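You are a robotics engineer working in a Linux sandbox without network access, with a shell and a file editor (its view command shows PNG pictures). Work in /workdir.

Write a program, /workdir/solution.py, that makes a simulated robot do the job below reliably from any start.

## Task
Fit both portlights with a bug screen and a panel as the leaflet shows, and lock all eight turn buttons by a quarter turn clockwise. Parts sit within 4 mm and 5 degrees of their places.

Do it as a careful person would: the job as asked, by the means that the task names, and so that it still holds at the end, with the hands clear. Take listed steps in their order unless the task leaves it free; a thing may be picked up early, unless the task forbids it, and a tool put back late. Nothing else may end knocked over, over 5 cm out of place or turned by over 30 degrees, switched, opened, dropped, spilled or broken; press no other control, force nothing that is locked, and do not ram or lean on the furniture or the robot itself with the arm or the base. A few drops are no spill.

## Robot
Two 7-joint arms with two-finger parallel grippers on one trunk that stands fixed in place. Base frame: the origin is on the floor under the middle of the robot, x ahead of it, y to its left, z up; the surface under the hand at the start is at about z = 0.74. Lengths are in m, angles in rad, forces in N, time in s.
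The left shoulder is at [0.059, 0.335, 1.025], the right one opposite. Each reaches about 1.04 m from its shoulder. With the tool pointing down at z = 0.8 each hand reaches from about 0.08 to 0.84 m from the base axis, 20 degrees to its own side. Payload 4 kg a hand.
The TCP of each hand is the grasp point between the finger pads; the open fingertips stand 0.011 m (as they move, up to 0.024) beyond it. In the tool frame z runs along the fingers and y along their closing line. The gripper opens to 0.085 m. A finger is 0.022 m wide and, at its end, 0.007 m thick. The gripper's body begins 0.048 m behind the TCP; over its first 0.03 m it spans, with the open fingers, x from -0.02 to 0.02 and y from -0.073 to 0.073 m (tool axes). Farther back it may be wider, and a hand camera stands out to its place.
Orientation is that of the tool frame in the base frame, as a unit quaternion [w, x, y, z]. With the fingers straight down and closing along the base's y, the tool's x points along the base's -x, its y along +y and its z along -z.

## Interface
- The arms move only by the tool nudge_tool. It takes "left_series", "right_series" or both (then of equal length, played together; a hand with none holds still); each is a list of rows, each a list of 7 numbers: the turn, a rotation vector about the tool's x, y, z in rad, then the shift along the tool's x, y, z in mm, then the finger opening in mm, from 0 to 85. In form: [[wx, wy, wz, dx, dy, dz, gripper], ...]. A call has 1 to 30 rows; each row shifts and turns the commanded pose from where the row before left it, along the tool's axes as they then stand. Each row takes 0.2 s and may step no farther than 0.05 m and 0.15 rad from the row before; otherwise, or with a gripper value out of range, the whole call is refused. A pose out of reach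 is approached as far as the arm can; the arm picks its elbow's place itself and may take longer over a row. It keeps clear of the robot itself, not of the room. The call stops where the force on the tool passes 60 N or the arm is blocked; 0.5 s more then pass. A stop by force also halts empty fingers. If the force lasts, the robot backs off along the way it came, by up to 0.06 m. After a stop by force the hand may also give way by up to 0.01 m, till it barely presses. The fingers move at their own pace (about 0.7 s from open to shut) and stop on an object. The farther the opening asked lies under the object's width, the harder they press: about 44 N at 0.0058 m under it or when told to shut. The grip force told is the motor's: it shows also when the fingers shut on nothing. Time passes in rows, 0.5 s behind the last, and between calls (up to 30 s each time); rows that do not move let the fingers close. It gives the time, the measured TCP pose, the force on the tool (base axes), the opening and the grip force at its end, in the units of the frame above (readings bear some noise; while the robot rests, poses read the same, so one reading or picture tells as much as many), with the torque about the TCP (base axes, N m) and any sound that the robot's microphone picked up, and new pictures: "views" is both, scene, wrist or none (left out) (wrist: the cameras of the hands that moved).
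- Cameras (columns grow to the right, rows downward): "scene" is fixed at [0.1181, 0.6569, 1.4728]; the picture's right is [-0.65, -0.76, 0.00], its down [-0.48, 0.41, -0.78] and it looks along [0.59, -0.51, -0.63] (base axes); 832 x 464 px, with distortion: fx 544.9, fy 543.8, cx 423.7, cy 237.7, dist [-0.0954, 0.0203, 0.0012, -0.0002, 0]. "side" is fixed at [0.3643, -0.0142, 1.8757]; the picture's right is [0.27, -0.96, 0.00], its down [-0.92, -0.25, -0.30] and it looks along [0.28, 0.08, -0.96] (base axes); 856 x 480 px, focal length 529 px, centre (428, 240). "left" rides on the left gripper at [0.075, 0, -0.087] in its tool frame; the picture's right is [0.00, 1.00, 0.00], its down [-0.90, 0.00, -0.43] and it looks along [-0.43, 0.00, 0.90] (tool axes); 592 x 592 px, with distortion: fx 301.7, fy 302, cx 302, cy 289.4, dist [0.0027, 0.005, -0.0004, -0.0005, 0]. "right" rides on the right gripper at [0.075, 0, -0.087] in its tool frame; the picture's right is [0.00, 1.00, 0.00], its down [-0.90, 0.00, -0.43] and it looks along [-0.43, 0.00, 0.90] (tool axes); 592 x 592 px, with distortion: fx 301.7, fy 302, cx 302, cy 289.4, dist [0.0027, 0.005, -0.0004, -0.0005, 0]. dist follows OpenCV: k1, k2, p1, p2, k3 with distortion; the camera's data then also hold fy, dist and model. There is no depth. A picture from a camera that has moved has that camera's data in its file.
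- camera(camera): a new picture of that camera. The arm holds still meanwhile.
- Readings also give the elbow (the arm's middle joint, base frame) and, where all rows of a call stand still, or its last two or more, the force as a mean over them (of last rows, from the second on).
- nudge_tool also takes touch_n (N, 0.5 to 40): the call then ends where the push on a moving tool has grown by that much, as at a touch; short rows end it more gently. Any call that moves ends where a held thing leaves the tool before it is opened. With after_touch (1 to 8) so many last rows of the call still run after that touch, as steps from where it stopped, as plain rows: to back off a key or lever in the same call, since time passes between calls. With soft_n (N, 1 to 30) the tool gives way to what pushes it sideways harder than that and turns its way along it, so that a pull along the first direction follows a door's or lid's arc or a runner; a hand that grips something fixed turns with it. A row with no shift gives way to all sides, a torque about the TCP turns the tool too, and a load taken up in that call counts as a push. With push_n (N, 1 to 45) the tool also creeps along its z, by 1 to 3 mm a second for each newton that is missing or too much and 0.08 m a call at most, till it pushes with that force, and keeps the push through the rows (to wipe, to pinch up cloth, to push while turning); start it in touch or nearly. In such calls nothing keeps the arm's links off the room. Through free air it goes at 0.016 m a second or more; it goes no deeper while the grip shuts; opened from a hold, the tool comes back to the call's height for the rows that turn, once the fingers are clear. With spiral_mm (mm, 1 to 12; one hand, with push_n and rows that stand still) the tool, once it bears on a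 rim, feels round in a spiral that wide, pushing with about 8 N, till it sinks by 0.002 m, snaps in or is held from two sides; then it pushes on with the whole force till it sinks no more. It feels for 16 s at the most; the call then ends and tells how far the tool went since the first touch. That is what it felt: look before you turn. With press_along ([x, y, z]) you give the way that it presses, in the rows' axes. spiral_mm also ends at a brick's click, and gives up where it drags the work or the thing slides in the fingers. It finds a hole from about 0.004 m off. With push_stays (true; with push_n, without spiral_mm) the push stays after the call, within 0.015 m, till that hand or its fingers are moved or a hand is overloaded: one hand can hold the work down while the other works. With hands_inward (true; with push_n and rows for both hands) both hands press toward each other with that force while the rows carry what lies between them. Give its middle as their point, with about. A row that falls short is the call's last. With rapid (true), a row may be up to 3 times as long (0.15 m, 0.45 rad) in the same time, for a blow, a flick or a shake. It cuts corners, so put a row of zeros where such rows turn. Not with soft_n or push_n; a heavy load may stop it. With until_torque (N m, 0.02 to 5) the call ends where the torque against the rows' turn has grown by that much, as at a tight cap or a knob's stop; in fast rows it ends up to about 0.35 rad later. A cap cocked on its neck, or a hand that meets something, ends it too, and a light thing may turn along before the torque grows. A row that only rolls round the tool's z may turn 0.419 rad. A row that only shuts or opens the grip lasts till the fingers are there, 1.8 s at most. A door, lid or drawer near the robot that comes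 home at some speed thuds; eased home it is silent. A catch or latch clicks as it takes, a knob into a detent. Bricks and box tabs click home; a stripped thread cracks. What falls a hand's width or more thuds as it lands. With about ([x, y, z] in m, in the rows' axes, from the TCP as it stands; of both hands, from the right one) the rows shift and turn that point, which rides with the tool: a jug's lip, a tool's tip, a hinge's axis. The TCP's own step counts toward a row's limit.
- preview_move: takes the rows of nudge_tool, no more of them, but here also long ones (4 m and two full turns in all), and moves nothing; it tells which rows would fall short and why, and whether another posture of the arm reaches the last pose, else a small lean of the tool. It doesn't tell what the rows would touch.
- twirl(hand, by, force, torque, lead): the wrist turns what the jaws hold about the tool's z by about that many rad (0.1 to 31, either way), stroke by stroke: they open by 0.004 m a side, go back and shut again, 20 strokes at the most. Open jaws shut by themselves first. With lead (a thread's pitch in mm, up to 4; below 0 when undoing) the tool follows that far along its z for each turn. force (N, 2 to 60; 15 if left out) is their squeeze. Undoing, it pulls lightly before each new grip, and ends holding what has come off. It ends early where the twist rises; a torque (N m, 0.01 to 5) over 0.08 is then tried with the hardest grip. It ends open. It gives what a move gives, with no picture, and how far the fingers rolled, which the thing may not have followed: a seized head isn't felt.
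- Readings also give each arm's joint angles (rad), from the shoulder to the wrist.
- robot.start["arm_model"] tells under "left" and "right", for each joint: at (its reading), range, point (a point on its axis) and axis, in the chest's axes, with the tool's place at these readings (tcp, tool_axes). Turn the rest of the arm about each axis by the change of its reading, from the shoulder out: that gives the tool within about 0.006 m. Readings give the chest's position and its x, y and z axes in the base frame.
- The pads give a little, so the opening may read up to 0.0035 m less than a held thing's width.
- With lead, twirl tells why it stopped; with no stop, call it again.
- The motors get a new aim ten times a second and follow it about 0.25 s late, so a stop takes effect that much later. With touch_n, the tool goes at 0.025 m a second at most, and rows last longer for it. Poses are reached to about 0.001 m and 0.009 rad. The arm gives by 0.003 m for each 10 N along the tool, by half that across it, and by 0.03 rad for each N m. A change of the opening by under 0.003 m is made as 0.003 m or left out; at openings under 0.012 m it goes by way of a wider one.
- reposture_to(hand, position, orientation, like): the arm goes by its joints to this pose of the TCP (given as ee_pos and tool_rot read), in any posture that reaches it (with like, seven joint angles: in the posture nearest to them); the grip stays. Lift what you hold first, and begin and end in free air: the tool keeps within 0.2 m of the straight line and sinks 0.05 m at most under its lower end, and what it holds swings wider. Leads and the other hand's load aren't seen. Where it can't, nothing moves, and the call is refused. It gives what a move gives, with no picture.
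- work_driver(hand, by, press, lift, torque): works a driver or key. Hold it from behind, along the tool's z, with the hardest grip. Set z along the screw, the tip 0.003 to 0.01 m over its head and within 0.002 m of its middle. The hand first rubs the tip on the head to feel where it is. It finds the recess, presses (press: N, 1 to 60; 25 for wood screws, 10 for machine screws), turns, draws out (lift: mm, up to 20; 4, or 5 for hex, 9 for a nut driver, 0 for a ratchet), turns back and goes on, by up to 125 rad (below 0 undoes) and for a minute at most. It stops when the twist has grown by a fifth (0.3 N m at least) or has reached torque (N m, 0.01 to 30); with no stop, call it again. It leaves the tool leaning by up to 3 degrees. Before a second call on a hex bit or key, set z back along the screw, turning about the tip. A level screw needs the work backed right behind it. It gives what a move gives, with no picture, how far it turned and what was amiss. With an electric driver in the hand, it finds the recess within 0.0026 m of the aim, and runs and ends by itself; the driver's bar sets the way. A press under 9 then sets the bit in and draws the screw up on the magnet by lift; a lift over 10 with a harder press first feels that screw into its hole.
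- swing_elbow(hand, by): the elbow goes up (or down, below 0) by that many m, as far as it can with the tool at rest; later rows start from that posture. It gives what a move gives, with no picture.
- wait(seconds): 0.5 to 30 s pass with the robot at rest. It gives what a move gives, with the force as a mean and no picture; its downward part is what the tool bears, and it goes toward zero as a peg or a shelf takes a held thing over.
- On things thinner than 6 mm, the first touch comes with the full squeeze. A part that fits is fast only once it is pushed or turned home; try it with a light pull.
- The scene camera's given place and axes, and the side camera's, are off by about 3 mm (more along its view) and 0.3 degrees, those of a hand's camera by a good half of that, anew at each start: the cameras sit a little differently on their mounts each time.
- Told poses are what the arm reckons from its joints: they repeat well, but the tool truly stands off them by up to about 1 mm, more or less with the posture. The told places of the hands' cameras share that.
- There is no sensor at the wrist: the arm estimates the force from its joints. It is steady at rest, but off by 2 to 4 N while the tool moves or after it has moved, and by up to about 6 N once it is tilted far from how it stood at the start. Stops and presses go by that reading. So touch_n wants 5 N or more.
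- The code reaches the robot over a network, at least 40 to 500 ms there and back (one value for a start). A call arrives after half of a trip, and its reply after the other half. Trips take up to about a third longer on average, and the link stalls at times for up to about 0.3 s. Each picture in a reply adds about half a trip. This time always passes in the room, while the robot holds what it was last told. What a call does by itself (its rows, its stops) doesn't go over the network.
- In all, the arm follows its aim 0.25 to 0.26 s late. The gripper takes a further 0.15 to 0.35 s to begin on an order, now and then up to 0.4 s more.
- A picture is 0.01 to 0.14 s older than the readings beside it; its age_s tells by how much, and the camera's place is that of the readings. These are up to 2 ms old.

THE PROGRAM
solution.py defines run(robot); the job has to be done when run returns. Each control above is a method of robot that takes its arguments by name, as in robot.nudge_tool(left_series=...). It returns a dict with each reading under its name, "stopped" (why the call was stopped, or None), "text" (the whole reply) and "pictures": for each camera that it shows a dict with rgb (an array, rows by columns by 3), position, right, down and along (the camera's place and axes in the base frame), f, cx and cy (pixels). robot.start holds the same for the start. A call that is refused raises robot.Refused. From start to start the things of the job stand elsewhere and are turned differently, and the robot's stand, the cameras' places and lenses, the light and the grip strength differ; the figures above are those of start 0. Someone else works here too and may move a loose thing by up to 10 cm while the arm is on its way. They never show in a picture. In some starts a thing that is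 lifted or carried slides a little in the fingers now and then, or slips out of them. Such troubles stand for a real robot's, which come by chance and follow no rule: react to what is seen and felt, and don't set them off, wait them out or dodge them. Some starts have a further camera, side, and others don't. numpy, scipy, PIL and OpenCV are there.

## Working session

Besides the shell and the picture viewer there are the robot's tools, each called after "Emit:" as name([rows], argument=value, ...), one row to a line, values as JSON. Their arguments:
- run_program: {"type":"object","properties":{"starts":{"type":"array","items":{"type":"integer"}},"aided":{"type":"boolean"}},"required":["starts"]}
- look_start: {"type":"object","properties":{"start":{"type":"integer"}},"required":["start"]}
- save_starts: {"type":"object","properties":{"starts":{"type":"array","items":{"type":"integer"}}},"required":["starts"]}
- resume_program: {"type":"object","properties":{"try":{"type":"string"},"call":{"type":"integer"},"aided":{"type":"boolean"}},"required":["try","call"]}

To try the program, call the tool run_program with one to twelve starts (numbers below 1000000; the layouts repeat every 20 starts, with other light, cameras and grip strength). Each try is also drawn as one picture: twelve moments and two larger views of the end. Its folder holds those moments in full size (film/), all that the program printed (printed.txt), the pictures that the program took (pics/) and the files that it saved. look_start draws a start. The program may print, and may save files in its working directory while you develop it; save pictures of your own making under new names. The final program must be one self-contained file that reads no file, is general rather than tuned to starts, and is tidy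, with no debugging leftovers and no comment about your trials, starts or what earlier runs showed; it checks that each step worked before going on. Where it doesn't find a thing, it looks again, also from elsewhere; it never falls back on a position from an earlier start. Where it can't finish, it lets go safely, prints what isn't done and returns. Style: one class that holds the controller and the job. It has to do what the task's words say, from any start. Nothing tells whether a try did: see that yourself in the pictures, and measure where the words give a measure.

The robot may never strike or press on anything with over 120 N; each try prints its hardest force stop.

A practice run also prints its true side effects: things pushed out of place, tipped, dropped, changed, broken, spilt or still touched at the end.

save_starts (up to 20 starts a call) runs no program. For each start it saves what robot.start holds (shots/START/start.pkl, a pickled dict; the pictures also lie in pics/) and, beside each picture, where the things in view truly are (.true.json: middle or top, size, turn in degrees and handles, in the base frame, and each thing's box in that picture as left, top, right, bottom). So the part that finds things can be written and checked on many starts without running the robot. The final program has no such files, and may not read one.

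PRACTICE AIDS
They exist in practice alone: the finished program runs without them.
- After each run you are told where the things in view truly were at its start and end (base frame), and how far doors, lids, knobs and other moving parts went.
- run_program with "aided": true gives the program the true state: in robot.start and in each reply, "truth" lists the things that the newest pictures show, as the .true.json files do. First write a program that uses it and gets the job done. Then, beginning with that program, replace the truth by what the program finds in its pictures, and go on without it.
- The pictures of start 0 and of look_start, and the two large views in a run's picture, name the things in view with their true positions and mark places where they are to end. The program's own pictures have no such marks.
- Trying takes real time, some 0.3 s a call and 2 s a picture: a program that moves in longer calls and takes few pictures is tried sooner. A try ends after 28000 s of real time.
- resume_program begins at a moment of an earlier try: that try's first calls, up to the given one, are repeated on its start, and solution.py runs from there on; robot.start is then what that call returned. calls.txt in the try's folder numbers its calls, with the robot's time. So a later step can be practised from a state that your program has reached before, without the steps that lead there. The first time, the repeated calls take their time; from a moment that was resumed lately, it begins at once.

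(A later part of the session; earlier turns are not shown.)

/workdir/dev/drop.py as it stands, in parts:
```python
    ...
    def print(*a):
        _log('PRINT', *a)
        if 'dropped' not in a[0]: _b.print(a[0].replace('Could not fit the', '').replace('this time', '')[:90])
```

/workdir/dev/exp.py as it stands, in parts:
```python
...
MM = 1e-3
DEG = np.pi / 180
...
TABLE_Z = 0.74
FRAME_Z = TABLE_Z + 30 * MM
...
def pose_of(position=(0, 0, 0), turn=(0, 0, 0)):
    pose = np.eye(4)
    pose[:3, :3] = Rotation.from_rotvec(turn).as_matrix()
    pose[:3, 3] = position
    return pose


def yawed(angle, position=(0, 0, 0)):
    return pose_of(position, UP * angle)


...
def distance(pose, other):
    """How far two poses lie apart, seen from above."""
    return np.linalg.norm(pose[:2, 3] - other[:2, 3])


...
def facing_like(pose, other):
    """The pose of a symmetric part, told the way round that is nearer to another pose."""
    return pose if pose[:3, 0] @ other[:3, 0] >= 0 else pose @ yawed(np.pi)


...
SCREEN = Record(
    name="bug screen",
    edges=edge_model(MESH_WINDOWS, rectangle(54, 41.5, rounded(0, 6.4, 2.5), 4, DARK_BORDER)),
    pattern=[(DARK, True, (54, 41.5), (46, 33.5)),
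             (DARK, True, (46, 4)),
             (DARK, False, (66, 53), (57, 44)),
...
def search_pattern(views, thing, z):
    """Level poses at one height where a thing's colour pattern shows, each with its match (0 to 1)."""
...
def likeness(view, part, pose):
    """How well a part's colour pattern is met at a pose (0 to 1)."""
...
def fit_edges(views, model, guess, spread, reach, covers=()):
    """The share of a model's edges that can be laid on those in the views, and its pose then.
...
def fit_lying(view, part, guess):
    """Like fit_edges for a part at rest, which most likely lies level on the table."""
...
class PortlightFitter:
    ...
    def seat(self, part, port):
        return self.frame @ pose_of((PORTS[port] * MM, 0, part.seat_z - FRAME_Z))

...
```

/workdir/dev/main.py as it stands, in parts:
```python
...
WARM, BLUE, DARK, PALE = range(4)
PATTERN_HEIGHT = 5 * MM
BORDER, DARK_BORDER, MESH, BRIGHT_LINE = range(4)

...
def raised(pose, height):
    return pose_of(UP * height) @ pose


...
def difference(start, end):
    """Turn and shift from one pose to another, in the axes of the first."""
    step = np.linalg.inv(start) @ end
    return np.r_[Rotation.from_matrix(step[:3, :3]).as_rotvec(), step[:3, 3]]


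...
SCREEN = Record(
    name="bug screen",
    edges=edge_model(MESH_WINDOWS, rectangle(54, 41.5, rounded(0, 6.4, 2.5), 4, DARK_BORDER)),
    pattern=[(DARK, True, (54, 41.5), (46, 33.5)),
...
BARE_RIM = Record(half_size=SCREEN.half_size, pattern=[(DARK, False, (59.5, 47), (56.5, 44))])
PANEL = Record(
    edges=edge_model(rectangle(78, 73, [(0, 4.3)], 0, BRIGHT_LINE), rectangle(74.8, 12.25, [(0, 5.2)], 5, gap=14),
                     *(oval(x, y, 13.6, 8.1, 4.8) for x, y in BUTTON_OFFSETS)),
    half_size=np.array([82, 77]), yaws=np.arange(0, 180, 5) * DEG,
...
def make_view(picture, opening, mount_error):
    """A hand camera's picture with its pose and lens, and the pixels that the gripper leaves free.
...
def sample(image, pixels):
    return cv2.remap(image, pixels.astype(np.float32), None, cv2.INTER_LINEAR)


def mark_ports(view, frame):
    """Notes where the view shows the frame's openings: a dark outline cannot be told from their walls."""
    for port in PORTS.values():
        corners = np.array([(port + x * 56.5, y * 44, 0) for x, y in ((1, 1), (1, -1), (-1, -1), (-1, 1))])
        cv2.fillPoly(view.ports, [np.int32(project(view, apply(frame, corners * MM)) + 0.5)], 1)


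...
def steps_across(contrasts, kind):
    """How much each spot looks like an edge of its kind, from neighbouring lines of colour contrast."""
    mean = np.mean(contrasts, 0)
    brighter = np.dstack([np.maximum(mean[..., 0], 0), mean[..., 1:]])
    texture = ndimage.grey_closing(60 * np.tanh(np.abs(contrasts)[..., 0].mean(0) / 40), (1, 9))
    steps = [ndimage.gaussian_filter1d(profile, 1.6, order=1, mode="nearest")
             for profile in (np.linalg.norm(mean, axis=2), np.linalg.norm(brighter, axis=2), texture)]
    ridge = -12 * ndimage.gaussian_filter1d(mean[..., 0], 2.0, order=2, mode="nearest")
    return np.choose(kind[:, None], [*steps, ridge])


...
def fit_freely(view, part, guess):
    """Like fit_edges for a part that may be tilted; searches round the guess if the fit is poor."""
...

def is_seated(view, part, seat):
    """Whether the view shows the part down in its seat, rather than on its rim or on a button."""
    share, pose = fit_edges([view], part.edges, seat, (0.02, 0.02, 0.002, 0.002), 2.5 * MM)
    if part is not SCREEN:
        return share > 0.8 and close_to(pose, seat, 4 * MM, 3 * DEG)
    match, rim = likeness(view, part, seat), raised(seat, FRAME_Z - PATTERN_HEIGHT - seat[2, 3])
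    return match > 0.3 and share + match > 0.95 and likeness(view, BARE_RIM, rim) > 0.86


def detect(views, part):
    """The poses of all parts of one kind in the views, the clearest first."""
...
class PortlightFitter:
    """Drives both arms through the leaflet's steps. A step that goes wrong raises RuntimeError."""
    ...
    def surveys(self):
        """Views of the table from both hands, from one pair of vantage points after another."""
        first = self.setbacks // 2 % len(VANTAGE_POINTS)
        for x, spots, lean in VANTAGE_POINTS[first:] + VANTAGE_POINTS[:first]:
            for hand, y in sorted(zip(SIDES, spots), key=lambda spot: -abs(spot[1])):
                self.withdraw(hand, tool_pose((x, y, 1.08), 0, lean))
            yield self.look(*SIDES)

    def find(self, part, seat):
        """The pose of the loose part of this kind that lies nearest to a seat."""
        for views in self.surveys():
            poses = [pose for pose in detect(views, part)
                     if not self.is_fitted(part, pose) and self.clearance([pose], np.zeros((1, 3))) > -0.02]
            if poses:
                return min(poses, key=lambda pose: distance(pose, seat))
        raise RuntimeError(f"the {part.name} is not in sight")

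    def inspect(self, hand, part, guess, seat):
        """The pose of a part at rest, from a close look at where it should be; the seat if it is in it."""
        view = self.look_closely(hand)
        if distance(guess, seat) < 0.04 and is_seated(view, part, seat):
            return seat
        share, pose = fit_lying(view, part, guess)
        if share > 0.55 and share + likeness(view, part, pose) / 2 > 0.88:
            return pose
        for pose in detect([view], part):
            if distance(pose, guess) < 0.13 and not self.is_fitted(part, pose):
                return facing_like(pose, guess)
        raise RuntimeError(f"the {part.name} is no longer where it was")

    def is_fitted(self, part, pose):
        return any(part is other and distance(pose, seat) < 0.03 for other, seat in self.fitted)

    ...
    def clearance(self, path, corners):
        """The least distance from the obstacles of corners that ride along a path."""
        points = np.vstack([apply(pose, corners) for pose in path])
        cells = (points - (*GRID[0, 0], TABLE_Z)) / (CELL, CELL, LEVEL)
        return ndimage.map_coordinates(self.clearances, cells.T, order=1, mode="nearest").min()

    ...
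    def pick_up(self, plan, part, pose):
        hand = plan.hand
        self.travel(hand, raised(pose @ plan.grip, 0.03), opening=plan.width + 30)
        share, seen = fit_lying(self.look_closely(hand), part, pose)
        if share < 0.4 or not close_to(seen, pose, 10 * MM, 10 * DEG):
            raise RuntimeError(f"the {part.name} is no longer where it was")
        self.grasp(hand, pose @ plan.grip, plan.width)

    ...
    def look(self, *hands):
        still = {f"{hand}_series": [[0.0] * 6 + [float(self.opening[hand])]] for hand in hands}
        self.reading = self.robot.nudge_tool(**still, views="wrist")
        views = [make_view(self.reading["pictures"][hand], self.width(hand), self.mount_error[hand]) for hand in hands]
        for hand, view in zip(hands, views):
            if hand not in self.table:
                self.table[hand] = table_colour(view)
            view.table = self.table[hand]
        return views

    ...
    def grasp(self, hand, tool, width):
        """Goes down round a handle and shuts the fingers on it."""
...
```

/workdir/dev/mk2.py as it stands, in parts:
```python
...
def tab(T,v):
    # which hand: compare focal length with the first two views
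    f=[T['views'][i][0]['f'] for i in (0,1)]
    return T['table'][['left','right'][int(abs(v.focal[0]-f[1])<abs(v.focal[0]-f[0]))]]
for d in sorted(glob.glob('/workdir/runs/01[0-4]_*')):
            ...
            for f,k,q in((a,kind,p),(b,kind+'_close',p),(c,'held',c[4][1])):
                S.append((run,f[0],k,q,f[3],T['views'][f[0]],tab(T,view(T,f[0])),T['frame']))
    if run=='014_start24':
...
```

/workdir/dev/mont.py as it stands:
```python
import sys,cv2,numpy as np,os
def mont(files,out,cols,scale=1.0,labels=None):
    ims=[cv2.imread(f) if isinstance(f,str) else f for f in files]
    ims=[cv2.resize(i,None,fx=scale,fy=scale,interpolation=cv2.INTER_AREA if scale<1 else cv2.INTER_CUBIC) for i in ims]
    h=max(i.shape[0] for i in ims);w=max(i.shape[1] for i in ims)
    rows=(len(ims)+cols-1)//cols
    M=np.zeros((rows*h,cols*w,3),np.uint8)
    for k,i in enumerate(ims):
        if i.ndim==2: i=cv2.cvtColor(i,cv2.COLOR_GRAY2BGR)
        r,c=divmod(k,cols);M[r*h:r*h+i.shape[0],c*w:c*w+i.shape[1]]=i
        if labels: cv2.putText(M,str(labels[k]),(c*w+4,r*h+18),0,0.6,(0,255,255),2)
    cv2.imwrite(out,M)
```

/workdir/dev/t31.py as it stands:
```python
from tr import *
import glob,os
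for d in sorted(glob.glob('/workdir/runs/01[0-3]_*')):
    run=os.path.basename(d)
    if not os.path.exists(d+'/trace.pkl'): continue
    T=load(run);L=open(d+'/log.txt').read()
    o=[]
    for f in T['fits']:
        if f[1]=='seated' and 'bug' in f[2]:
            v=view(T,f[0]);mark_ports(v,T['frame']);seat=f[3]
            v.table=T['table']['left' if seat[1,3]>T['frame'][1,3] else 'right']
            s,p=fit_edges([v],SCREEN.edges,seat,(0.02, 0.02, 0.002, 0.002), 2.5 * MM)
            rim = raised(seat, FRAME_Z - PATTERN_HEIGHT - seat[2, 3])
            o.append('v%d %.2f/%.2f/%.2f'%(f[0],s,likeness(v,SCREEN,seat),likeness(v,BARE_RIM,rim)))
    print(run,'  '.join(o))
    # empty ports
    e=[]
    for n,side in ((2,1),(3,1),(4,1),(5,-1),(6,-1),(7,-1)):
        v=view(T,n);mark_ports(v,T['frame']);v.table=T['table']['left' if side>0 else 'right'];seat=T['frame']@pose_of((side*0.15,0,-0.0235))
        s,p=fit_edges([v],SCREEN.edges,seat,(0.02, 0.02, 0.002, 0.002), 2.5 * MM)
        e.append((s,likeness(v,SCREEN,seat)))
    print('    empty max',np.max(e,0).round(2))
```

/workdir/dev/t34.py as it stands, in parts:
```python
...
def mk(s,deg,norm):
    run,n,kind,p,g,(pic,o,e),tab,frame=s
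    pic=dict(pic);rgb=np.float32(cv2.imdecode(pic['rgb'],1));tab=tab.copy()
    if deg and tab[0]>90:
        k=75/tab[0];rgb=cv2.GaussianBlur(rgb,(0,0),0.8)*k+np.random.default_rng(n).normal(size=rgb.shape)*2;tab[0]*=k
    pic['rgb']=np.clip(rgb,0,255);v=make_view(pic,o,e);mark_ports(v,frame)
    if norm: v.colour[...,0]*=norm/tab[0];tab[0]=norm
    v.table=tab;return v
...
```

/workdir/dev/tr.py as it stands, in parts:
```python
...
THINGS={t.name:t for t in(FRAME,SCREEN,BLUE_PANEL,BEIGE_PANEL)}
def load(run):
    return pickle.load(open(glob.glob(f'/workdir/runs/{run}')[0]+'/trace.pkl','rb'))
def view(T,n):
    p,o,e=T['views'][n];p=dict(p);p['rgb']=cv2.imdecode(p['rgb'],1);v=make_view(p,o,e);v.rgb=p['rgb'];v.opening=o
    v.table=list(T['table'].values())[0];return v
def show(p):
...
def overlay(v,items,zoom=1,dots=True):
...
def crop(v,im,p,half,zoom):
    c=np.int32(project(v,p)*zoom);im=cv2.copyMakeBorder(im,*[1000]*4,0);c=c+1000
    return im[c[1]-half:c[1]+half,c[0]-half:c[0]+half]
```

```bash
cd /workdir/dev; cat > t35.py <<'E'
from t34 import *
def hanging_poses(seat):
    depth = FRAME_Z - seat[2, 3]
    for quarters in range(4):
        side, half = yawed(quarters * np.pi / 2), SCREEN.half_size[quarters % 2] * MM
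        for sunk in np.linspace(half, 2 * half, 8):
            rim = pose_of((half + MM, 0, depth), (0, -np.arcsin(depth / sunk), 0))
            yield seat @ side @ rim @ pose_of((half - sunk, 0, 0)) @ side.T
def show(p):
    r=Rotation.from_matrix(p[:3,:3]).as_euler('xyz',degrees=True)
    return '(%.1f %.1f %.1f | %.1f %.1f %.1f)'%(*(p[:3,3]*1000),*r)
if __name__=='__main__':
  exp.SENS=1.8
  for s in S:
    run,n,kind,p,g,_,_,frame=s
    seats=[frame@pose_of((k*0.15,0,-0.0235)) for k in(-1,1)];seat=min(seats,key=lambda q:distance(q,g))
    if kind=='hard' or kind=='odd' and distance(g,seat)<0.08:
      for deg in (0,1):
        if deg and s[6][0]<90: continue
        v=mk(s,deg,120);a=fit_lying(v,SCREEN,g)
        H=[fit_edges([v],SCREEN.edges,facing_like(h,g),(0.02,0.03,0.004,0.002),4*MM) for h in hanging_poses(seat) if distance(h,g)<0.025]
        b=max(H,key=lambda f:f[0]) if H else (0,g)
        print(run,n,kind,deg,'%.2f %.2f'%(a[0],likeness(v,SCREEN,a[1])),show(a[1]),len(H),'%.2f %.2f'%(b[0],likeness(v,SCREEN,b[1])),show(b[1]),'T',show(p))
E
OMP_NUM_THREADS=1 python t35.py
```

```text
012_start4 15 odd 0 0.83 0.81 (655.5 261.6 770.3 | 2.1 -2.3 85.4) 6 0.51 0.39 (656.9 267.0 765.5 | 0.3 -22.6 88.7) T (655.8 261.3 770.2 | 2.1 -0.4 85.7)
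012_start4 15 odd 1 0.75 0.78 (655.5 261.8 770.9 | 4.7 -3.3 85.3) 6 0.33 0.25 (658.5 252.5 761.8 | -0.4 -17.8 90.8) T (655.8 261.3 770.2 | 2.1 -0.4 85.7)
012_start4 21 odd 0 0.89 0.80 (662.4 224.2 769.0 | -24.2 -16.5 94.0) 15 0.45 0.30 (666.3 216.8 758.3 | -18.0 -0.9 87.6) T (662.6 224.5 769.6 | -22.2 -16.5 94.3)
012_start4 21 odd 1 0.77 0.76 (662.7 224.8 768.3 | -22.7 -16.4 94.2) 15 0.46 0.32 (666.3 218.0 758.7 | -17.9 -0.8 87.8) T (662.6 224.5 769.6 | -22.2 -16.5 94.3)
012_start6 15 odd 0 0.81 0.63 (663.8 137.3 769.4 | 0.1 -0.6 104.4) 12 0.41 0.29 (661.1 118.4 757.8 | -0.0 -12.4 90.0) T (663.3 137.5 770.3 | 0.3 0.3 104.4)
012_start6 15 odd 1 0.73 0.56 (663.8 137.1 770.0 | 0.4 -0.5 104.5) 12 0.39 0.27 (661.1 118.6 757.8 | 16.3 0.1 89.7) T (663.3 137.5 770.3 | 0.3 0.3 104.4)
012_start6 20 odd 0 0.80 0.66 (660.4 136.6 769.2 | -0.1 -1.2 103.8) 13 0.34 0.29 (661.2 118.3 757.7 | 0.1 -12.5 89.9) T (659.9 136.8 770.0 | -0.9 0.1 103.5)
012_start6 20 odd 1 0.70 0.61 (660.5 136.2 769.5 | 1.2 -2.6 104.0) 13 0.33 0.17 (673.4 118.0 759.9 | -19.3 0.1 90.0) T (659.9 136.8 770.0 | -0.9 0.1 103.5)
012_start6 33 odd 0 0.88 0.59 (659.6 -229.6 769.9 | -1.7 0.3 65.8) 5 0.25 0.21 (660.8 -207.5 761.1 | 0.0 16.2 90.2) T (659.9 -228.9 770.8 | -0.2 0.1 65.9)
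012_start6 33 odd 1 0.70 0.47 (660.0 -229.1 769.7 | -4.6 5.3 65.5) 5 0.23 0.26 (660.7 -225.2 766.0 | 0.2 22.3 90.3) T (659.9 -228.9 770.8 | -0.2 0.1 65.9)
012_start7 15 odd 0 0.81 0.73 (646.2 155.8 770.5 | 1.3 -1.7 79.2) 6 0.29 0.32 (660.1 161.8 764.8 | 0.3 -19.9 89.3) T (646.4 156.0 770.3 | -0.1 -0.5 79.8)
012_start7 15 odd 1 0.69 0.71 (646.3 156.2 771.0 | 5.3 -3.8 79.4) 6 0.33 0.33 (659.9 162.2 765.0 | 0.4 -20.0 88.9) T (646.4 156.0 770.3 | -0.1 -0.5 79.8)
012_start7 20 odd 0 0.90 0.55 (664.2 125.7 770.6 | 0.1 -0.3 111.3) 16 0.38 0.45 (661.1 119.2 758.2 | 0.2 -12.5 89.3) T (664.0 125.6 770.3 | -0.9 0.4 111.1)
012_start7 20 odd 1 0.79 0.54 (664.4 125.7 770.4 | 0.3 -1.4 111.3) 16 0.38 0.48 (660.9 119.1 758.1 | 0.1 -12.5 89.5) T (664.0 125.6 770.3 | -0.9 0.4 111.1)
012_start7 37 odd 0 0.78 0.65 (660.6 -191.0 755.3 | -0.1 15.3 90.1) 15 0.66 0.71 (660.3 -190.1 757.6 | -0.0 13.4 90.1) T (660.5 -190.7 755.1 | 0.8 16.8 89.7)
012_start7 37 odd 1 0.61 0.45 (661.8 -195.2 748.7 | -1.6 14.9 90.1) 15 0.49 0.73 (660.2 -189.7 758.3 | 0.0 13.4 90.0) T (660.5 -190.7 755.1 | 0.8 16.8 89.7)
012_start7 47 odd 0 0.80 0.60 (660.7 -187.7 755.6 | 0.1 16.7 89.5) 15 0.77 0.62 (660.9 -187.5 756.9 | -0.3 13.5 89.4) T (660.1 -188.3 755.2 | 0.5 16.4 89.0)
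012_start7 47 odd 1 0.66 0.60 (660.6 -187.5 756.3 | 0.9 16.7 89.4) 15 0.64 0.64 (660.8 -187.3 757.4 | -0.3 13.6 89.6) T (660.1 -188.3 755.2 | 0.5 16.4 89.0)
012_start7 33 hard 0 0.75 0.67 (661.6 -189.0 758.8 | -6.1 13.6 90.1) 15 0.65 0.67 (661.2 -189.2 758.5 | -0.2 13.6 89.9) T (660.5 -191.0 755.0 | 0.0 16.0 90.0)
012_start7 33 hard 1 0.47 0.41 (659.8 -190.8 740.1 | 0.0 -0.0 87.5) 15 0.54 0.49 (660.7 -178.9 756.3 | 0.1 12.7 90.8) T (660.5 -191.0 755.0 | 0.0 16.0 90.0)
012_start7 36 hard 0 0.81 0.69 (660.9 -189.9 756.0 | 1.5 14.0 90.1) 15 0.80 0.74 (661.1 -189.3 757.5 | -0.1 13.5 90.2) T (660.5 -191.0 755.0 | 0.0 16.0 90.0)
012_start7 36 hard 1 0.57 0.61 (660.8 -192.2 754.5 | 0.4 3.7 90.2) 15 0.60 0.74 (660.9 -189.0 758.3 | 0.0 13.5 90.2) T (660.5 -191.0 755.0 | 0.0 16.0 90.0)
012_start7 42 hard 0 0.70 0.42 (659.8 -186.4 757.0 | 3.5 11.2 89.9) 15 0.76 0.40 (660.1 -186.7 757.9 | -0.1 13.4 89.7) T (660.5 -188.0 755.0 | 0.0 16.0 90.0)
012_start7 42 hard 1 0.48 0.57 (665.6 -183.9 792.0 | -2.9 13.6 88.2) 15 0.63 0.55 (660.0 -180.1 758.0 | -0.0 12.3 89.9) T (660.5 -188.0 755.0 | 0.0 16.0 90.0)
012_start7 45 hard 0 0.77 0.39 (660.3 -192.0 746.5 | -1.0 17.0 89.2) 16 0.77 0.67 (660.6 -187.3 757.3 | -0.1 13.5 89.3) T (660.5 -188.0 755.0 | 0.0 16.0 90.0)
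012_start7 45 hard 1 0.51 0.28 (656.1 -177.3 739.8 | 0.0 -0.0 89.4) 16 0.62 0.70 (660.8 -186.8 758.5 | -0.1 13.5 89.5) T (660.5 -188.0 755.0 | 0.0 16.0 90.0)
014_start10 15 odd 0 0.87 0.72 (658.1 199.1 770.8 | 1.2 -0.1 86.8) 7 0.74 0.32 (658.8 201.9 763.7 | 0.3 -17.0 87.4) T (658.6 198.9 770.0 | 0.2 -0.5 87.0)
014_start10 15 odd 1 0.68 0.71 (658.0 199.1 772.0 | 1.4 -0.5 86.7) 7 0.60 0.31 (658.9 202.0 763.4 | 0.3 -17.2 87.7) T (658.6 198.9 770.0 | 0.2 -0.5 87.0)
014_start10 20 odd 0 0.90 0.75 (658.7 199.0 771.6 | -0.3 2.1 87.3) 6 0.76 0.33 (659.1 201.9 761.2 | 0.8 -18.3 87.5) T (658.6 198.6 770.3 | -0.5 -0.3 87.4)
014_start10 20 odd 1 0.71 0.68 (658.8 198.7 773.0 | 1.9 -0.1 87.5) 6 0.52 0.31 (660.4 201.8 762.9 | 0.3 -17.7 89.2) T (658.6 198.6 770.3 | -0.5 -0.3 87.4)
014_start10 36 odd 0 0.75 0.85 (661.2 -167.6 762.7 | -0.2 22.2 90.1) 6 0.61 0.71 (661.3 -171.6 765.1 | -0.1 20.0 89.9) T (661.0 -168.3 761.3 | -0.3 23.0 90.1)
014_start10 36 odd 1 0.56 0.80 (661.1 -167.4 763.6 | -0.1 20.8 90.2) 6 0.46 0.70 (661.1 -171.3 765.1 | -0.1 20.1 90.1) T (661.0 -168.3 761.3 | -0.3 23.0 90.1)
014_start10 42 odd 0 0.66 0.83 (660.4 -148.7 758.2 | 0.5 19.3 89.8) 13 0.63 0.88 (660.4 -148.4 760.3 | -0.1 14.9 89.9) T (660.0 -149.7 757.3 | -0.1 18.9 89.6)
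014_start10 42 odd 1 0.58 0.76 (658.9 -147.8 763.1 | -2.8 10.8 91.0) 13 0.55 0.80 (660.3 -148.5 760.1 | -0.0 14.8 89.9) T (660.0 -149.7 757.3 | -0.1 18.9 89.6)
014_start11 20 odd 0 0.88 0.58 (663.1 132.2 769.5 | -0.5 -1.8 110.1) 15 0.36 0.33 (661.0 118.3 758.1 | -0.2 -12.5 90.3) T (663.0 131.9 770.3 | -0.3 -0.1 109.9)
014_start11 20 odd 1 0.73 0.53 (663.2 131.7 770.6 | -0.3 -2.3 110.2) 15 0.35 0.32 (661.1 118.3 758.0 | -0.1 -12.5 90.1) T (663.0 131.9 770.3 | -0.3 -0.1 109.9)
014_start11 35 odd 0 0.72 0.78 (660.3 -217.7 760.5 | 0.2 21.5 89.9) 7 0.66 0.79 (660.1 -215.5 764.6 | 0.2 17.8 89.6) T (659.7 -218.3 760.6 | 0.7 22.3 89.5)
014_start11 35 odd 1 0.64 0.70 (658.7 -214.2 769.6 | -3.2 10.4 91.4) 7 0.54 0.71 (659.6 -215.5 764.6 | -0.0 17.9 90.2) T (659.7 -218.3 760.6 | 0.7 22.3 89.5)
014_start17 37 odd 0 0.77 0.62 (660.5 -150.0 771.0 | 0.5 -1.7 81.3) 2 0.23 0.26 (660.9 -136.0 770.1 | -0.0 25.8 89.8) T (660.6 -150.3 770.5 | -0.8 0.1 81.3)
014_start17 37 odd 1 0.69 0.53 (660.5 -149.8 771.0 | -0.8 -1.1 81.2) 2 0.22 0.23 (661.1 -135.6 770.2 | -0.2 25.8 89.3) T (660.6 -150.3 770.5 | -0.8 0.1 81.3)
014_start17 42 odd 0 0.74 0.53 (662.3 -88.0 768.2 | 1.0 2.0 78.5) 15 0.27 0.35 (661.4 -90.3 759.1 | 0.3 13.6 91.2) T (662.6 -87.4 770.7 | 0.2 0.3 79.0)
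014_start17 42 odd 1 0.68 0.59 (661.5 -87.4 774.0 | -1.4 -4.2 79.9) 15 0.25 0.27 (658.7 -76.7 758.4 | 0.0 -12.5 89.8) T (662.6 -87.4 770.7 | 0.2 0.3 79.0)
014_start24 20 hard 0 0.70 0.87 (660.0 255.7 761.4 | -0.3 -20.8 90.3) 12 0.65 0.87 (659.8 254.9 763.3 | -0.2 -17.9 90.1) T (659.7 255.8 761.3 | 0.9 -22.4 89.9)
014_start24 23 hard 0 0.40 0.24 (657.6 243.3 739.9 | 0.0 0.0 91.9) 12 0.75 0.89 (659.8 255.2 762.4 | 0.1 -20.0 89.9) T (659.7 255.8 761.3 | 0.9 -22.4 89.9)
014_start24 24 hard 0 0.62 0.86 (659.9 255.4 762.7 | 3.6 -20.1 90.1) 6 0.55 0.87 (660.1 255.2 763.1 | 0.0 -17.9 90.4) T (659.7 255.8 761.3 | 0.9 -22.4 89.9)
014_start24 40 hard 0 0.74 0.38 (660.3 255.5 761.1 | -0.1 -20.7 90.4) 7 0.66 0.38 (660.4 254.9 762.2 | -0.1 -18.0 90.2) T (659.7 255.8 761.3 | 0.9 -22.4 89.9)
014_start24 43 hard 0 0.68 0.36 (660.0 255.7 761.3 | 2.0 -20.1 89.6) 7 0.65 0.36 (660.1 255.6 762.1 | 0.1 -20.2 90.0) T (659.7 255.8 761.3 | 0.9 -22.4 89.9)
014_start24 48 hard 0 0.76 0.66 (659.9 255.8 761.6 | -0.1 -20.2 90.0) 6 0.67 0.57 (659.8 255.3 761.9 | 0.2 -18.8 89.8) T (659.7 255.8 761.3 | 0.9 -22.4 89.9)
```

```bash
cd /workdir/dev; python - <<'E'
s=open('main.py').read()
def rep(a,b):
    global s
    assert s.count(a)==1,(a,s.count(a))
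    s=s.replace(a,b)
rep("texture = ndimage.grey_closing(60 * np.tanh(","texture = ndimage.grey_closing(100 * np.tanh(")
rep('''def is_seated(view''','''def hanging_poses(seat):
    """Poses in which a screen can hang in a port, with one edge down in it and the other over the rim."""
    for quarters in range(4):
        side, half = yawed(quarters * np.pi / 2), SCREEN.half_size[quarters % 2]
        for sunk in np.linspace(half, 2 * half, 8):
            rim = pose_of(((half + 1) * MM, 0, FRAME_Z - seat[2, 3]), (0, -np.arcsin(28 / sunk), 0))
            yield seat @ side @ rim @ pose_of(((half - sunk) * MM, 0, 0)) @ side.T


def is_seated(view''')
rep('''        share, pose = fit_lying(view, part, guess)
        if share > 0.55 and share + likeness(view, part, pose) / 2 > 0.88:
            return pose
''','''        fits = [fit_lying(view, part, guess)]
        fits += [fit_edges([view], part.edges, facing_like(start, guess), (0.03, 0.03, 0.004, 0.003), 4 * MM)
                 for start in hanging_poses(seat) if part is SCREEN and distance(start, guess) < 0.025]
        score, share, pose = max(((share + likeness(view, part, pose) / 2, share, pose) for share, pose in fits),
                                 key=lambda fit: fit[0])
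        if share > 0.5 and score > 0.85:
            return pose
''')
rep('''        """The pose of the loose part of this kind that lies nearest to a seat."""
        for views in self.surveys():
            poses = [pose for pose in detect(views, part)
                     if not self.is_fitted(part, pose) and self.clearance([pose], np.zeros((1, 3))) > -0.02]
            if poses:
                return min(poses, key=lambda pose: distance(pose, seat))
        raise RuntimeError(f"the {part.name} is not in sight")
''','''        """The pose of the loose part of this kind that lies nearest to a seat; looks on while one is missing."""
        poses, loose = [], part.count - sum(part is other for other, _ in self.fitted)
        for views in self.surveys():
            poses += [pose for pose in detect(views, part)
                      if not self.is_fitted(part, pose) and self.clearance([pose], np.zeros((1, 3))) > -0.02
                      and all(distance(pose, other) > 0.07 for other in poses)]
            if len(poses) >= loose:
                break
        if not poses:
            raise RuntimeError(f"the {part.name} is not in sight")
        return min(poses, key=lambda pose: distance(pose, seat))
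''')
rep('''    name="bug screen",
''','''    name="bug screen", count=2,
''')
rep('''PANEL = Record(
    edges=''','''PANEL = Record(
    count=1,
    edges=''')
rep('''            view.table = self.table[hand]
''','''            view.table = self.table[hand] * gain
''') if 0 else None
open('main.py','w').write(s)
E
grep -n "table" main.py
```

```text
57:# The map of the work area: x along its rows, y along its columns, and levels over the table.
318:def table_colour(view):
324:def colour_classes(colours, table):
325:    """How likely each colour is warm (like the table's), blue, dark or pale."""
326:    coolness = colours[..., 1] - table[1]
328:    dark = (1 - warm - blue) * expit((1 - colours[..., 0] / table[0]) / 0.06)
337:        total, count = total + seen * (colour_classes(colours, view.table) - 0.5), count + seen
373:    classes, seen = colour_classes(sample(view.colour, pixels), view.table), sample(view.free, pixels) > 0.99
384:    Whatever unknown thing stands on the table beyond x = front is taken for the foot of a steep ramp.
528:    """Like fit_edges for a part at rest, which most likely lies level on the table."""
530:    on_table = fit_edges([view], part.edges, level, (0.004, 0.1, 0.01, 0.001), 7 * MM)
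531:    if on_table[0] > 0.88 and close_to(on_table[1], guess, 15 * MM, 10 * DEG):
532:        return on_table
534:    return free if free[0] > on_table[0] + 0.05 else on_table
583:        self.table = {}
679:        """Views of the table from both hands, from one pair of vantage points after another."""
908:            if hand not in self.table:
909:                self.table[hand] = table_colour(view)
910:            view.table = self.table[hand]
```

```bash
cd /workdir/dev; python - <<'E'
s=open('main.py').read()
def rep(a,b):
    global s
    assert s.count(a)==1,(a,s.count(a))
    s=s.replace(a,b)
rep('''def colour_classes(colours, table):
    """How likely each colour is warm (like the table's), blue, dark or pale."""
    coolness = colours[..., 1] - table[1]
''','''def balance(view, table):
    """Evens out light and camera: gives the table's colour a set brightness and no hue."""
    view.colour = np.float32((view.colour - (0, *table[1:])) * (TABLE_BRIGHTNESS / table[0], 1, 1))


def colour_classes(colours):
    """How likely each balanced colour is warm (like the table's), blue, dark or pale."""
    brightness, coolness = colours[..., 0] / TABLE_BRIGHTNESS, colours[..., 1]
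''')
rep("expit((1 - colours[..., 0] / table[0]) / 0.06)","expit((1 - brightness) / 0.06)")
rep("colour_classes(colours, view.table)","colour_classes(colours)")
rep("colour_classes(sample(view.colour, pixels), view.table)","colour_classes(sample(view.colour, pixels))")
rep("            view.table = self.table[hand]\n","            balance(view, self.table[hand])\n")
rep("PATTERN_HEIGHT = 5 * MM\n","TABLE_BRIGHTNESS = 120\nPATTERN_HEIGHT = 5 * MM\n")
open('main.py','w').write(s)
s=open('tr.py').read()
rep("    v.table=list(T['table'].values())[0];return v","    f=[T['views'][i][0]['f'] for i in (0,1)]\n    balance(v,T['table'][['left','right'][int(abs(v.focal[0]-f[1])<abs(v.focal[0]-f[0]))]]);return v")
open('tr.py','w').write(s)
E
sed -i '/v.table=/s/;\?v.table=T\[[^;]*\];\?/;/' t31.py; cat > t36.py <<'E'
import sys,pickle,time
from tr import *
import main
U=np.array((57.3,57.3,57.3,1e3,1e3,1e3))
S=pickle.load(open('set2.pkl','rb'))
def mk(s,deg):
    run,n,kind,p,g,(pic,o,e),tab,frame=s
    pic=dict(pic);rgb=np.float32(cv2.imdecode(pic['rgb'],1));tab=tab.copy()
    if deg and tab[0]>90:
        k=75/tab[0];rgb=cv2.GaussianBlur(rgb,(0,0),0.8)*k+np.random.default_rng(n).normal(size=rgb.shape)*2;tab[0]*=k
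    pic['rgb']=np.clip(rgb,0,255);v=make_view(pic,o,e);mark_ports(v,frame);balance(v,tab);return v
deg=int(sys.argv[1]);R={}
for s in S:
    run,n,kind,p,g,_,_,frame=s;v=mk(s,deg)
    seat=min([frame@pose_of((k*0.15,0,-0.0235)) for k in(-1,1)],key=lambda q:distance(q,g))
    job=PortlightFitter(Record(start=None));job.look_closely=lambda h:v
    sh=0
    if kind=='held': sh,q=fit_freely(v,SCREEN,g);q=q if sh>0.5 else None
    elif 'close' in kind: sh,q=fit_lying(v,SCREEN,g);q=q if sh>0.4 else None
    else:
        try: q=job.inspect('left',SCREEN,g,seat);sh=fit_edges([v],SCREEN.edges,q,(0.02,0.02,0.002,0.002),1*MM)[0]
        except RuntimeError: q=None
    if q is None: print('  none',run,n,kind);R.setdefault(kind,[]).append([0,0]+[0]*6);continue
    e=np.abs(difference(facing_like(p,q),q)*U);ok=(e<(7,7,3,3,3,5)).all()
    if not ok: print('  bad',run,n,kind,'%.2f'%sh,e.round(1),q is seat)
    R.setdefault(kind,[]).append([ok,sh,*e])
for k,r in R.items():
    r=np.array(r);ok=r[:,0]>0;print(k,'%d/%d share %.2f/%.2f'%(ok.sum(),len(r),r[ok,1].min(),np.median(r[ok,1])),'rms',np.sqrt((r[ok,2:]**2).mean(0)).round(1),'max',r[ok,2:].max(0).round(1))
E
export OMP_NUM_THREADS=1 OPENBLAS_NUM_THREADS=1; (timeout 560 python t36.py 0 > o0.txt 2>&1 &); timeout 560 python t36.py 1 > o1.txt 2>&1; sleep 5; cat o0.txt; echo; cat o1.txt
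```

```text
table 47/47 share 0.71/0.88 rms [0.8 0.2 0.1 0.2 0.3 0.4] max [4.3 0.9 0.2 0.6 0.6 1. ]
table_close 47/47 share 0.75/0.93 rms [0.  0.  0.  0.  0.  0.1] max [0.  0.  0.  0.1 0.1 0.2]
held 69/69 share 0.83/0.95 rms [0.1 0.1 0.  0.  0.  0.1] max [0.7 0.4 0.1 0.2 0.1 0.3]
odd 22/22 share 0.65/0.80 rms [1.3 1.1 0.3 0.4 0.3 1. ] max [3.5 1.8 0.6 0.7 0.6 2.4]
odd_close 22/22 share 0.73/0.91 rms [0.2 0.1 0.  0.  0.  0.1] max [0.7 0.3 0.1 0.1 0.1 0.3]
hard 10/10 share 0.63/0.73 rms [2.3 1.7 0.3 0.4 0.5 1.5] max [6.2 2.5 0.6 0.8 1.1 4.2]

  none 012_start7 37 odd
  bad 012_start7 47 odd 0.57 [0.9 1.3 1.  5.  0.6 2. ] False
  bad 012_start7 48 odd_close 0.64 [0.3 4.  0.4 2.8 0.2 8.8] False
  none 012_start7 33 hard
  bad 012_start7 42 hard 0.56 [ 0.1 16.3  0.4  0.4  0.1 11.9] False
  bad 012_start7 45 hard 0.59 [0.2 1.  0.3 5.  0.2 1.8] False
  bad 014_start10 42 odd 0.56 [2.9 7.8 1.1 0.  1.1 5.8] False
  bad 014_start11 35 odd 0.63 [ 3.8 11.7  1.6  0.3  1.1  9.6] False
table 47/47 share 0.63/0.78 rms [0.9 0.4 0.1 0.2 0.3 0.3] max [4.3 2.  0.3 0.6 0.6 0.8]
table_close 47/47 share 0.75/0.86 rms [0.6 0.  0.1 0.1 0.1 0.2] max [4.3 0.2 0.2 0.2 0.4 0.7]
held 69/69 share 0.76/0.93 rms [0.3 0.3 0.1 0.2 0.1 0.2] max [0.9 0.7 0.2 1.3 0.2 0.6]
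odd 18/22 share 0.53/0.69 rms [1.8 1.9 0.3 0.5 0.4 1.6] max [5.4 3.8 0.7 1.5 1.  3. ]
odd_close 21/22 share 0.69/0.79 rms [0.5 0.3 0.1 0.1 0.1 0.3] max [1.1 0.6 0.2 0.3 0.3 0.5]
hard 7/10 share 0.59/0.69 rms [1.3 1.6 0.3 0.4 0.3 0.9] max [2.7 2.3 0.4 1.  0.6 1.9]
```

```bash
cd /workdir/dev; python - <<'E'
s=open('main.py').read()
def rep(a,b):
    global s
    assert s.count(a)==1,(a,s.count(a))
    s=s.replace(a,b)
rep("self.grasp(hand, pose @ plan.grip, plan.width)","self.grasp(hand, (seen if share > 0.7 else pose) @ plan.grip, plan.width)")
open('main.py','w').write(s)
E
cat > t31.py <<'E'
from tr import *
import glob,os
A=[];B=[]
for d in sorted(glob.glob('/workdir/runs/01[0-9]_*')):
    run=os.path.basename(d)
    if not os.path.exists(d+'/trace.pkl'): continue
    T=load(run)
    for f in T['fits']:
        if f[1]=='seated' and 'bug' in f[2]:
            v=view(T,f[0]);mark_ports(v,T['frame']);seat=f[3]
            s,p=fit_edges([v],SCREEN.edges,seat,(0.02, 0.02, 0.002, 0.002), 2.5 * MM)
            rim = raised(seat, FRAME_Z - PATTERN_HEIGHT - seat[2, 3])
            m,r=likeness(v,SCREEN,seat),likeness(v,BARE_RIM,rim)
            (A if r>0.86 else B).append((s+m,s,m,r,run,f[0]))
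for x in sorted(A)[:6]+[(0,0,0,0,'',0)]+sorted(B)[-8:]+[max(B,key=lambda x:x[3]),min(A,key=lambda x:x[3])]: print('%.2f = %.2f+%.2f rim %.2f %s %d'%x)
E
python t31.py; cat > t37.py <<'E'
# far detection on every survey in the traces, against the earlier results
from tr import *
import glob,os,re,sys
for d in sorted(glob.glob('/workdir/runs/'+sys.argv[1])):
    run=os.path.basename(d);T=load(run);L=open(d+'/log.txt').read();out=[]
    for n,name,res in re.findall(r"detect v(\d+) ([a-z ]+) (\[.*\])",L):
        n=int(n);old=[[float(x) for x in r[1:].split('|')[0].split()] for r in eval(res)]
        if n+1>=len(T['views']) or T['views'][n][0]['position'][2]<1.05: continue
        new=detect([view(T,n),view(T,n+1)],THINGS[name]);new=[p[:3,3]*1000 for p in new]
        miss=[np.int32(o).tolist() for o in old if not any(np.linalg.norm(np.array(o)[:2]-p[:2])<12 for p in new)]
        extra=[np.int32(p).tolist() for p in new if not any(np.linalg.norm(np.array(o)[:2]-p[:2])<12 for o in old)]
        out.append('.' if not miss and not extra else ' v%d %s miss %s extra %s '%(n,name[:5],miss,extra))
    print(run,''.join(out),flush=True)
E
export OMP_NUM_THREADS=1 OPENBLAS_NUM_THREADS=1; (timeout 450 python t37.py '013_*' > o0.txt 2>&1 &); timeout 450 python t37.py '014_start[12][74]' > o1.txt 2>&1; sleep 20; cat o0.txt o1.txt
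```

```text
1.23 = 0.64+0.58 rim 1.00 013_start17 24
1.29 = 0.61+0.68 rim 1.00 014_start17 25
1.33 = 0.54+0.79 rim 1.00 011_start19 24
1.39 = 0.68+0.71 rim 1.00 011_start12 16
1.40 = 0.79+0.61 rim 0.92 010_start8 31
1.40 = 0.78+0.62 rim 1.00 014_start11 47
0.00 = 0.00+0.00 rim 0.00  0
0.67 = 0.48+0.20 rim 0.81 014_start24 20
0.71 = 0.37+0.34 rim 0.81 012_start7 46
0.77 = 0.42+0.34 rim 0.80 012_start7 47
0.78 = 0.43+0.35 rim 0.80 012_start7 33
0.83 = 0.48+0.35 rim 0.80 012_start4 20
0.85 = 0.48+0.37 rim 0.80 012_start7 45
0.90 = 0.56+0.34 rim 0.81 012_start7 36
1.11 = 0.56+0.55 rim 0.80 012_start7 42
0.65 = 0.37+0.28 rim 0.82 014_start10 42
1.40 = 0.79+0.61 rim 0.92 010_start8 31
013_start10 .......
013_start11 .......
013_start14 ........
013_start17 .......
013_start24  v0 bug s miss [[836, -272, 739]] extra [] ......
013_start26 .......
014_start17 ................
014_start24 ..... v18 bug s miss [[839, -278, 734]] extra []  v21 bug s miss [[839, -279, 734]] extra [] . v35 bug s miss [[672, 149, 726]] extra [] .... v50 bug s miss [[659, 151, 771]] extra [] ..
```

```bash
cd /workdir/dev; cat > t38.py <<'E'
from tr import *
ims=[]
for run,n in (('013_start24',0),('013_start24',8),('014_start24',18),('014_start24',21)):
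    T=load(run);views=[view(T,n),view(T,n+1)]
    for z in (TABLE_Z,):
        for m,g in search_pattern(views,SCREEN,z):
            nearest=min(views,key=lambda v:distance(v.pose,g));s,p=fit_lying(nearest,SCREEN,g)
            print(run,n,'%.2f'%m,show(g),'%.2f %.2f'%(s,likeness(nearest,SCREEN,p)),show(p))
    p=yawed(118*DEG,(0.8343,-0.2739,0.74))
    for v in views: ims.append(crop(v,overlay(v,[(SCREEN,p)],3),p[:3,3],160,3))
cv2.imwrite('m1.png',np.vstack([np.hstack(ims[0::2]),np.hstack(ims[1::2])]))
E
python t38.py
```

```text
013_start24 0 0.73 (884.0 376.0 740.0 | 0.0 0.0 105.0) 1.00 0.76 (886.9 374.0 739.4 | 0.1 -0.0 106.4)
013_start24 0 0.33 (836.0 -276.0 740.0 | 0.0 0.0 120.0) 1.00 0.29 (836.8 -272.8 739.5 | 0.1 -0.0 118.1)
013_start24 8 0.63 (884.0 376.0 740.0 | 0.0 0.0 105.0) 1.00 0.61 (887.1 374.5 739.5 | 0.1 -0.0 106.9)
013_start24 8 0.54 (836.0 -276.0 740.0 | 0.0 0.0 120.0) 1.00 0.55 (836.2 -272.9 739.5 | 0.1 -0.0 118.0)
014_start24 18 0.42 (836.0 -276.0 740.0 | 0.0 0.0 120.0) 1.00 0.09 (836.5 -272.7 740.0 | 0.1 -0.0 118.2)
014_start24 18 0.34 (668.0 280.0 740.0 | 0.0 0.0 90.0) 0.60 0.31 (663.4 267.4 756.3 | -2.5 1.3 88.5)
014_start24 18 0.25 (656.0 208.0 740.0 | 0.0 0.0 0.0) 0.22 0.26 (658.1 208.1 740.0 | 0.0 -0.0 -0.0)
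014_start24 21 0.41 (836.0 -276.0 740.0 | 0.0 0.0 120.0) 0.99 0.07 (836.9 -272.4 740.0 | 0.1 -0.0 118.2)
014_start24 21 0.35 (668.0 280.0 740.0 | 0.0 0.0 90.0) 0.60 0.33 (663.8 268.4 755.2 | -2.5 1.3 88.6)
014_start24 21 0.24 (656.0 208.0 740.0 | 0.0 0.0 0.0) 0.23 0.25 (658.4 207.8 740.0 | -0.0 -0.0 0.2)
```

View /workdir/dev/m1.png

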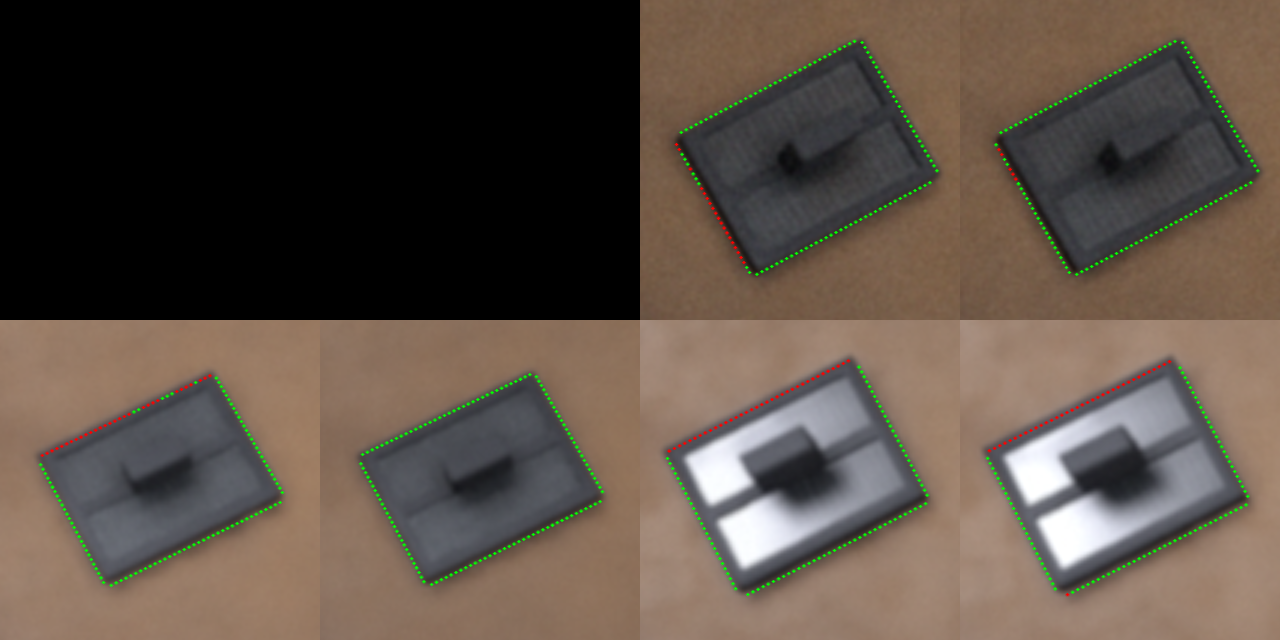

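```bash
cd /workdir/dev; python - <<'E'
s=open('tr.py').read()
a=s[s.index("    f=[T['views'][i]"):s.index("def show")]
s=s.replace(a,"""    balance(v,T['table'][hand_of(T,n)]);return v
def hand_of(T,n):
    if n<8: return 'left' if n in(0,2,3,4) else 'right'
    return 'left' if np.allclose(T['views'][n][2],T['views'][8][2]) else 'right'
""")
open('tr.py','w').write(s)
s=open('mk2.py').read()
s=s.replace("tab(T,view(T,f[0]))","T['table'][hand_of(T,f[0])]")
open('mk2.py','w').write(s)
E
python t38.py; python t31.py; python mk2.py
```

```text
013_start24 0 0.89 (836.0 -272.0 740.0 | 0.0 0.0 120.0) 1.00 0.90 (836.9 -272.9 739.3 | 0.1 -0.0 118.1)
013_start24 0 0.73 (884.0 376.0 740.0 | 0.0 0.0 105.0) 1.00 0.76 (886.9 374.0 739.4 | 0.1 -0.0 106.4)
013_start24 0 0.24 (588.0 -304.0 740.0 | 0.0 0.0 170.0) 0.46 0.21 (586.0 -306.4 740.0 | -0.0 0.0 173.4)
013_start24 8 0.89 (836.0 -272.0 740.0 | 0.0 0.0 120.0) 1.00 0.90 (836.2 -272.9 739.3 | 0.1 -0.0 118.1)
013_start24 8 0.63 (884.0 376.0 740.0 | 0.0 0.0 105.0) 1.00 0.61 (887.1 374.5 739.5 | 0.1 -0.0 106.9)
013_start24 8 0.31 (588.0 -316.0 740.0 | 0.0 0.0 80.0) 0.72 0.12 (592.1 -330.0 770.0 | -28.5 -8.3 84.2)
014_start24 18 0.71 (836.0 -272.0 740.0 | 0.0 0.0 115.0) 0.98 0.91 (835.5 -275.5 739.4 | 0.0 -0.1 118.2)
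014_start24 18 0.34 (668.0 280.0 740.0 | 0.0 0.0 90.0) 0.60 0.31 (663.4 267.4 756.3 | -2.5 1.3 88.5)
014_start24 18 0.25 (656.0 208.0 740.0 | 0.0 0.0 0.0) 0.22 0.26 (658.1 208.1 740.0 | 0.0 -0.0 -0.0)
014_start24 21 0.68 (836.0 -272.0 740.0 | 0.0 0.0 120.0) 1.00 0.91 (838.6 -278.3 735.8 | -0.0 -0.8 118.6)
014_start24 21 0.35 (668.0 280.0 740.0 | 0.0 0.0 90.0) 0.60 0.33 (663.8 268.4 755.2 | -2.5 1.3 88.6)
014_start24 21 0.24 (656.0 208.0 740.0 | 0.0 0.0 0.0) 0.23 0.25 (658.4 207.8 740.0 | -0.0 -0.0 0.2)
1.25 = 0.64+0.61 rim 1.00 013_start17 24
1.29 = 0.61+0.68 rim 1.00 014_start17 25
1.29 = 0.76+0.53 rim 1.00 014_start11 47
1.37 = 0.56+0.80 rim 1.00 011_start19 24
1.39 = 0.68+0.71 rim 1.00 011_start12 16
1.40 = 0.79+0.61 rim 0.91 010_start8 31
0.00 = 0.00+0.00 rim 0.00  0
0.68 = 0.38+0.31 rim 0.80 014_start10 41
0.69 = 0.36+0.34 rim 0.80 012_start7 46
0.76 = 0.42+0.35 rim 0.80 012_start7 47
0.77 = 0.42+0.36 rim 0.80 012_start7 33
0.83 = 0.48+0.35 rim 0.80 012_start4 20
0.84 = 0.48+0.36 rim 0.80 012_start7 45
0.91 = 0.55+0.36 rim 0.80 012_start7 36
1.00 = 0.54+0.45 rim 0.79 012_start7 42
0.67 = 0.48+0.20 rim 0.81 014_start24 20
1.40 = 0.79+0.61 rim 0.91 010_start8 31
Counter({'held': 69, 'table': 47, 'table_close': 47, 'odd': 22, 'odd_close': 22, 'hard': 10})
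[80, 102, 109, 112, 113, 117, 118, 119, 120, 121, 123, 124, 127, 128, 129, 131, 132, 134, 135, 137, 138, 146, 147, 148]
```

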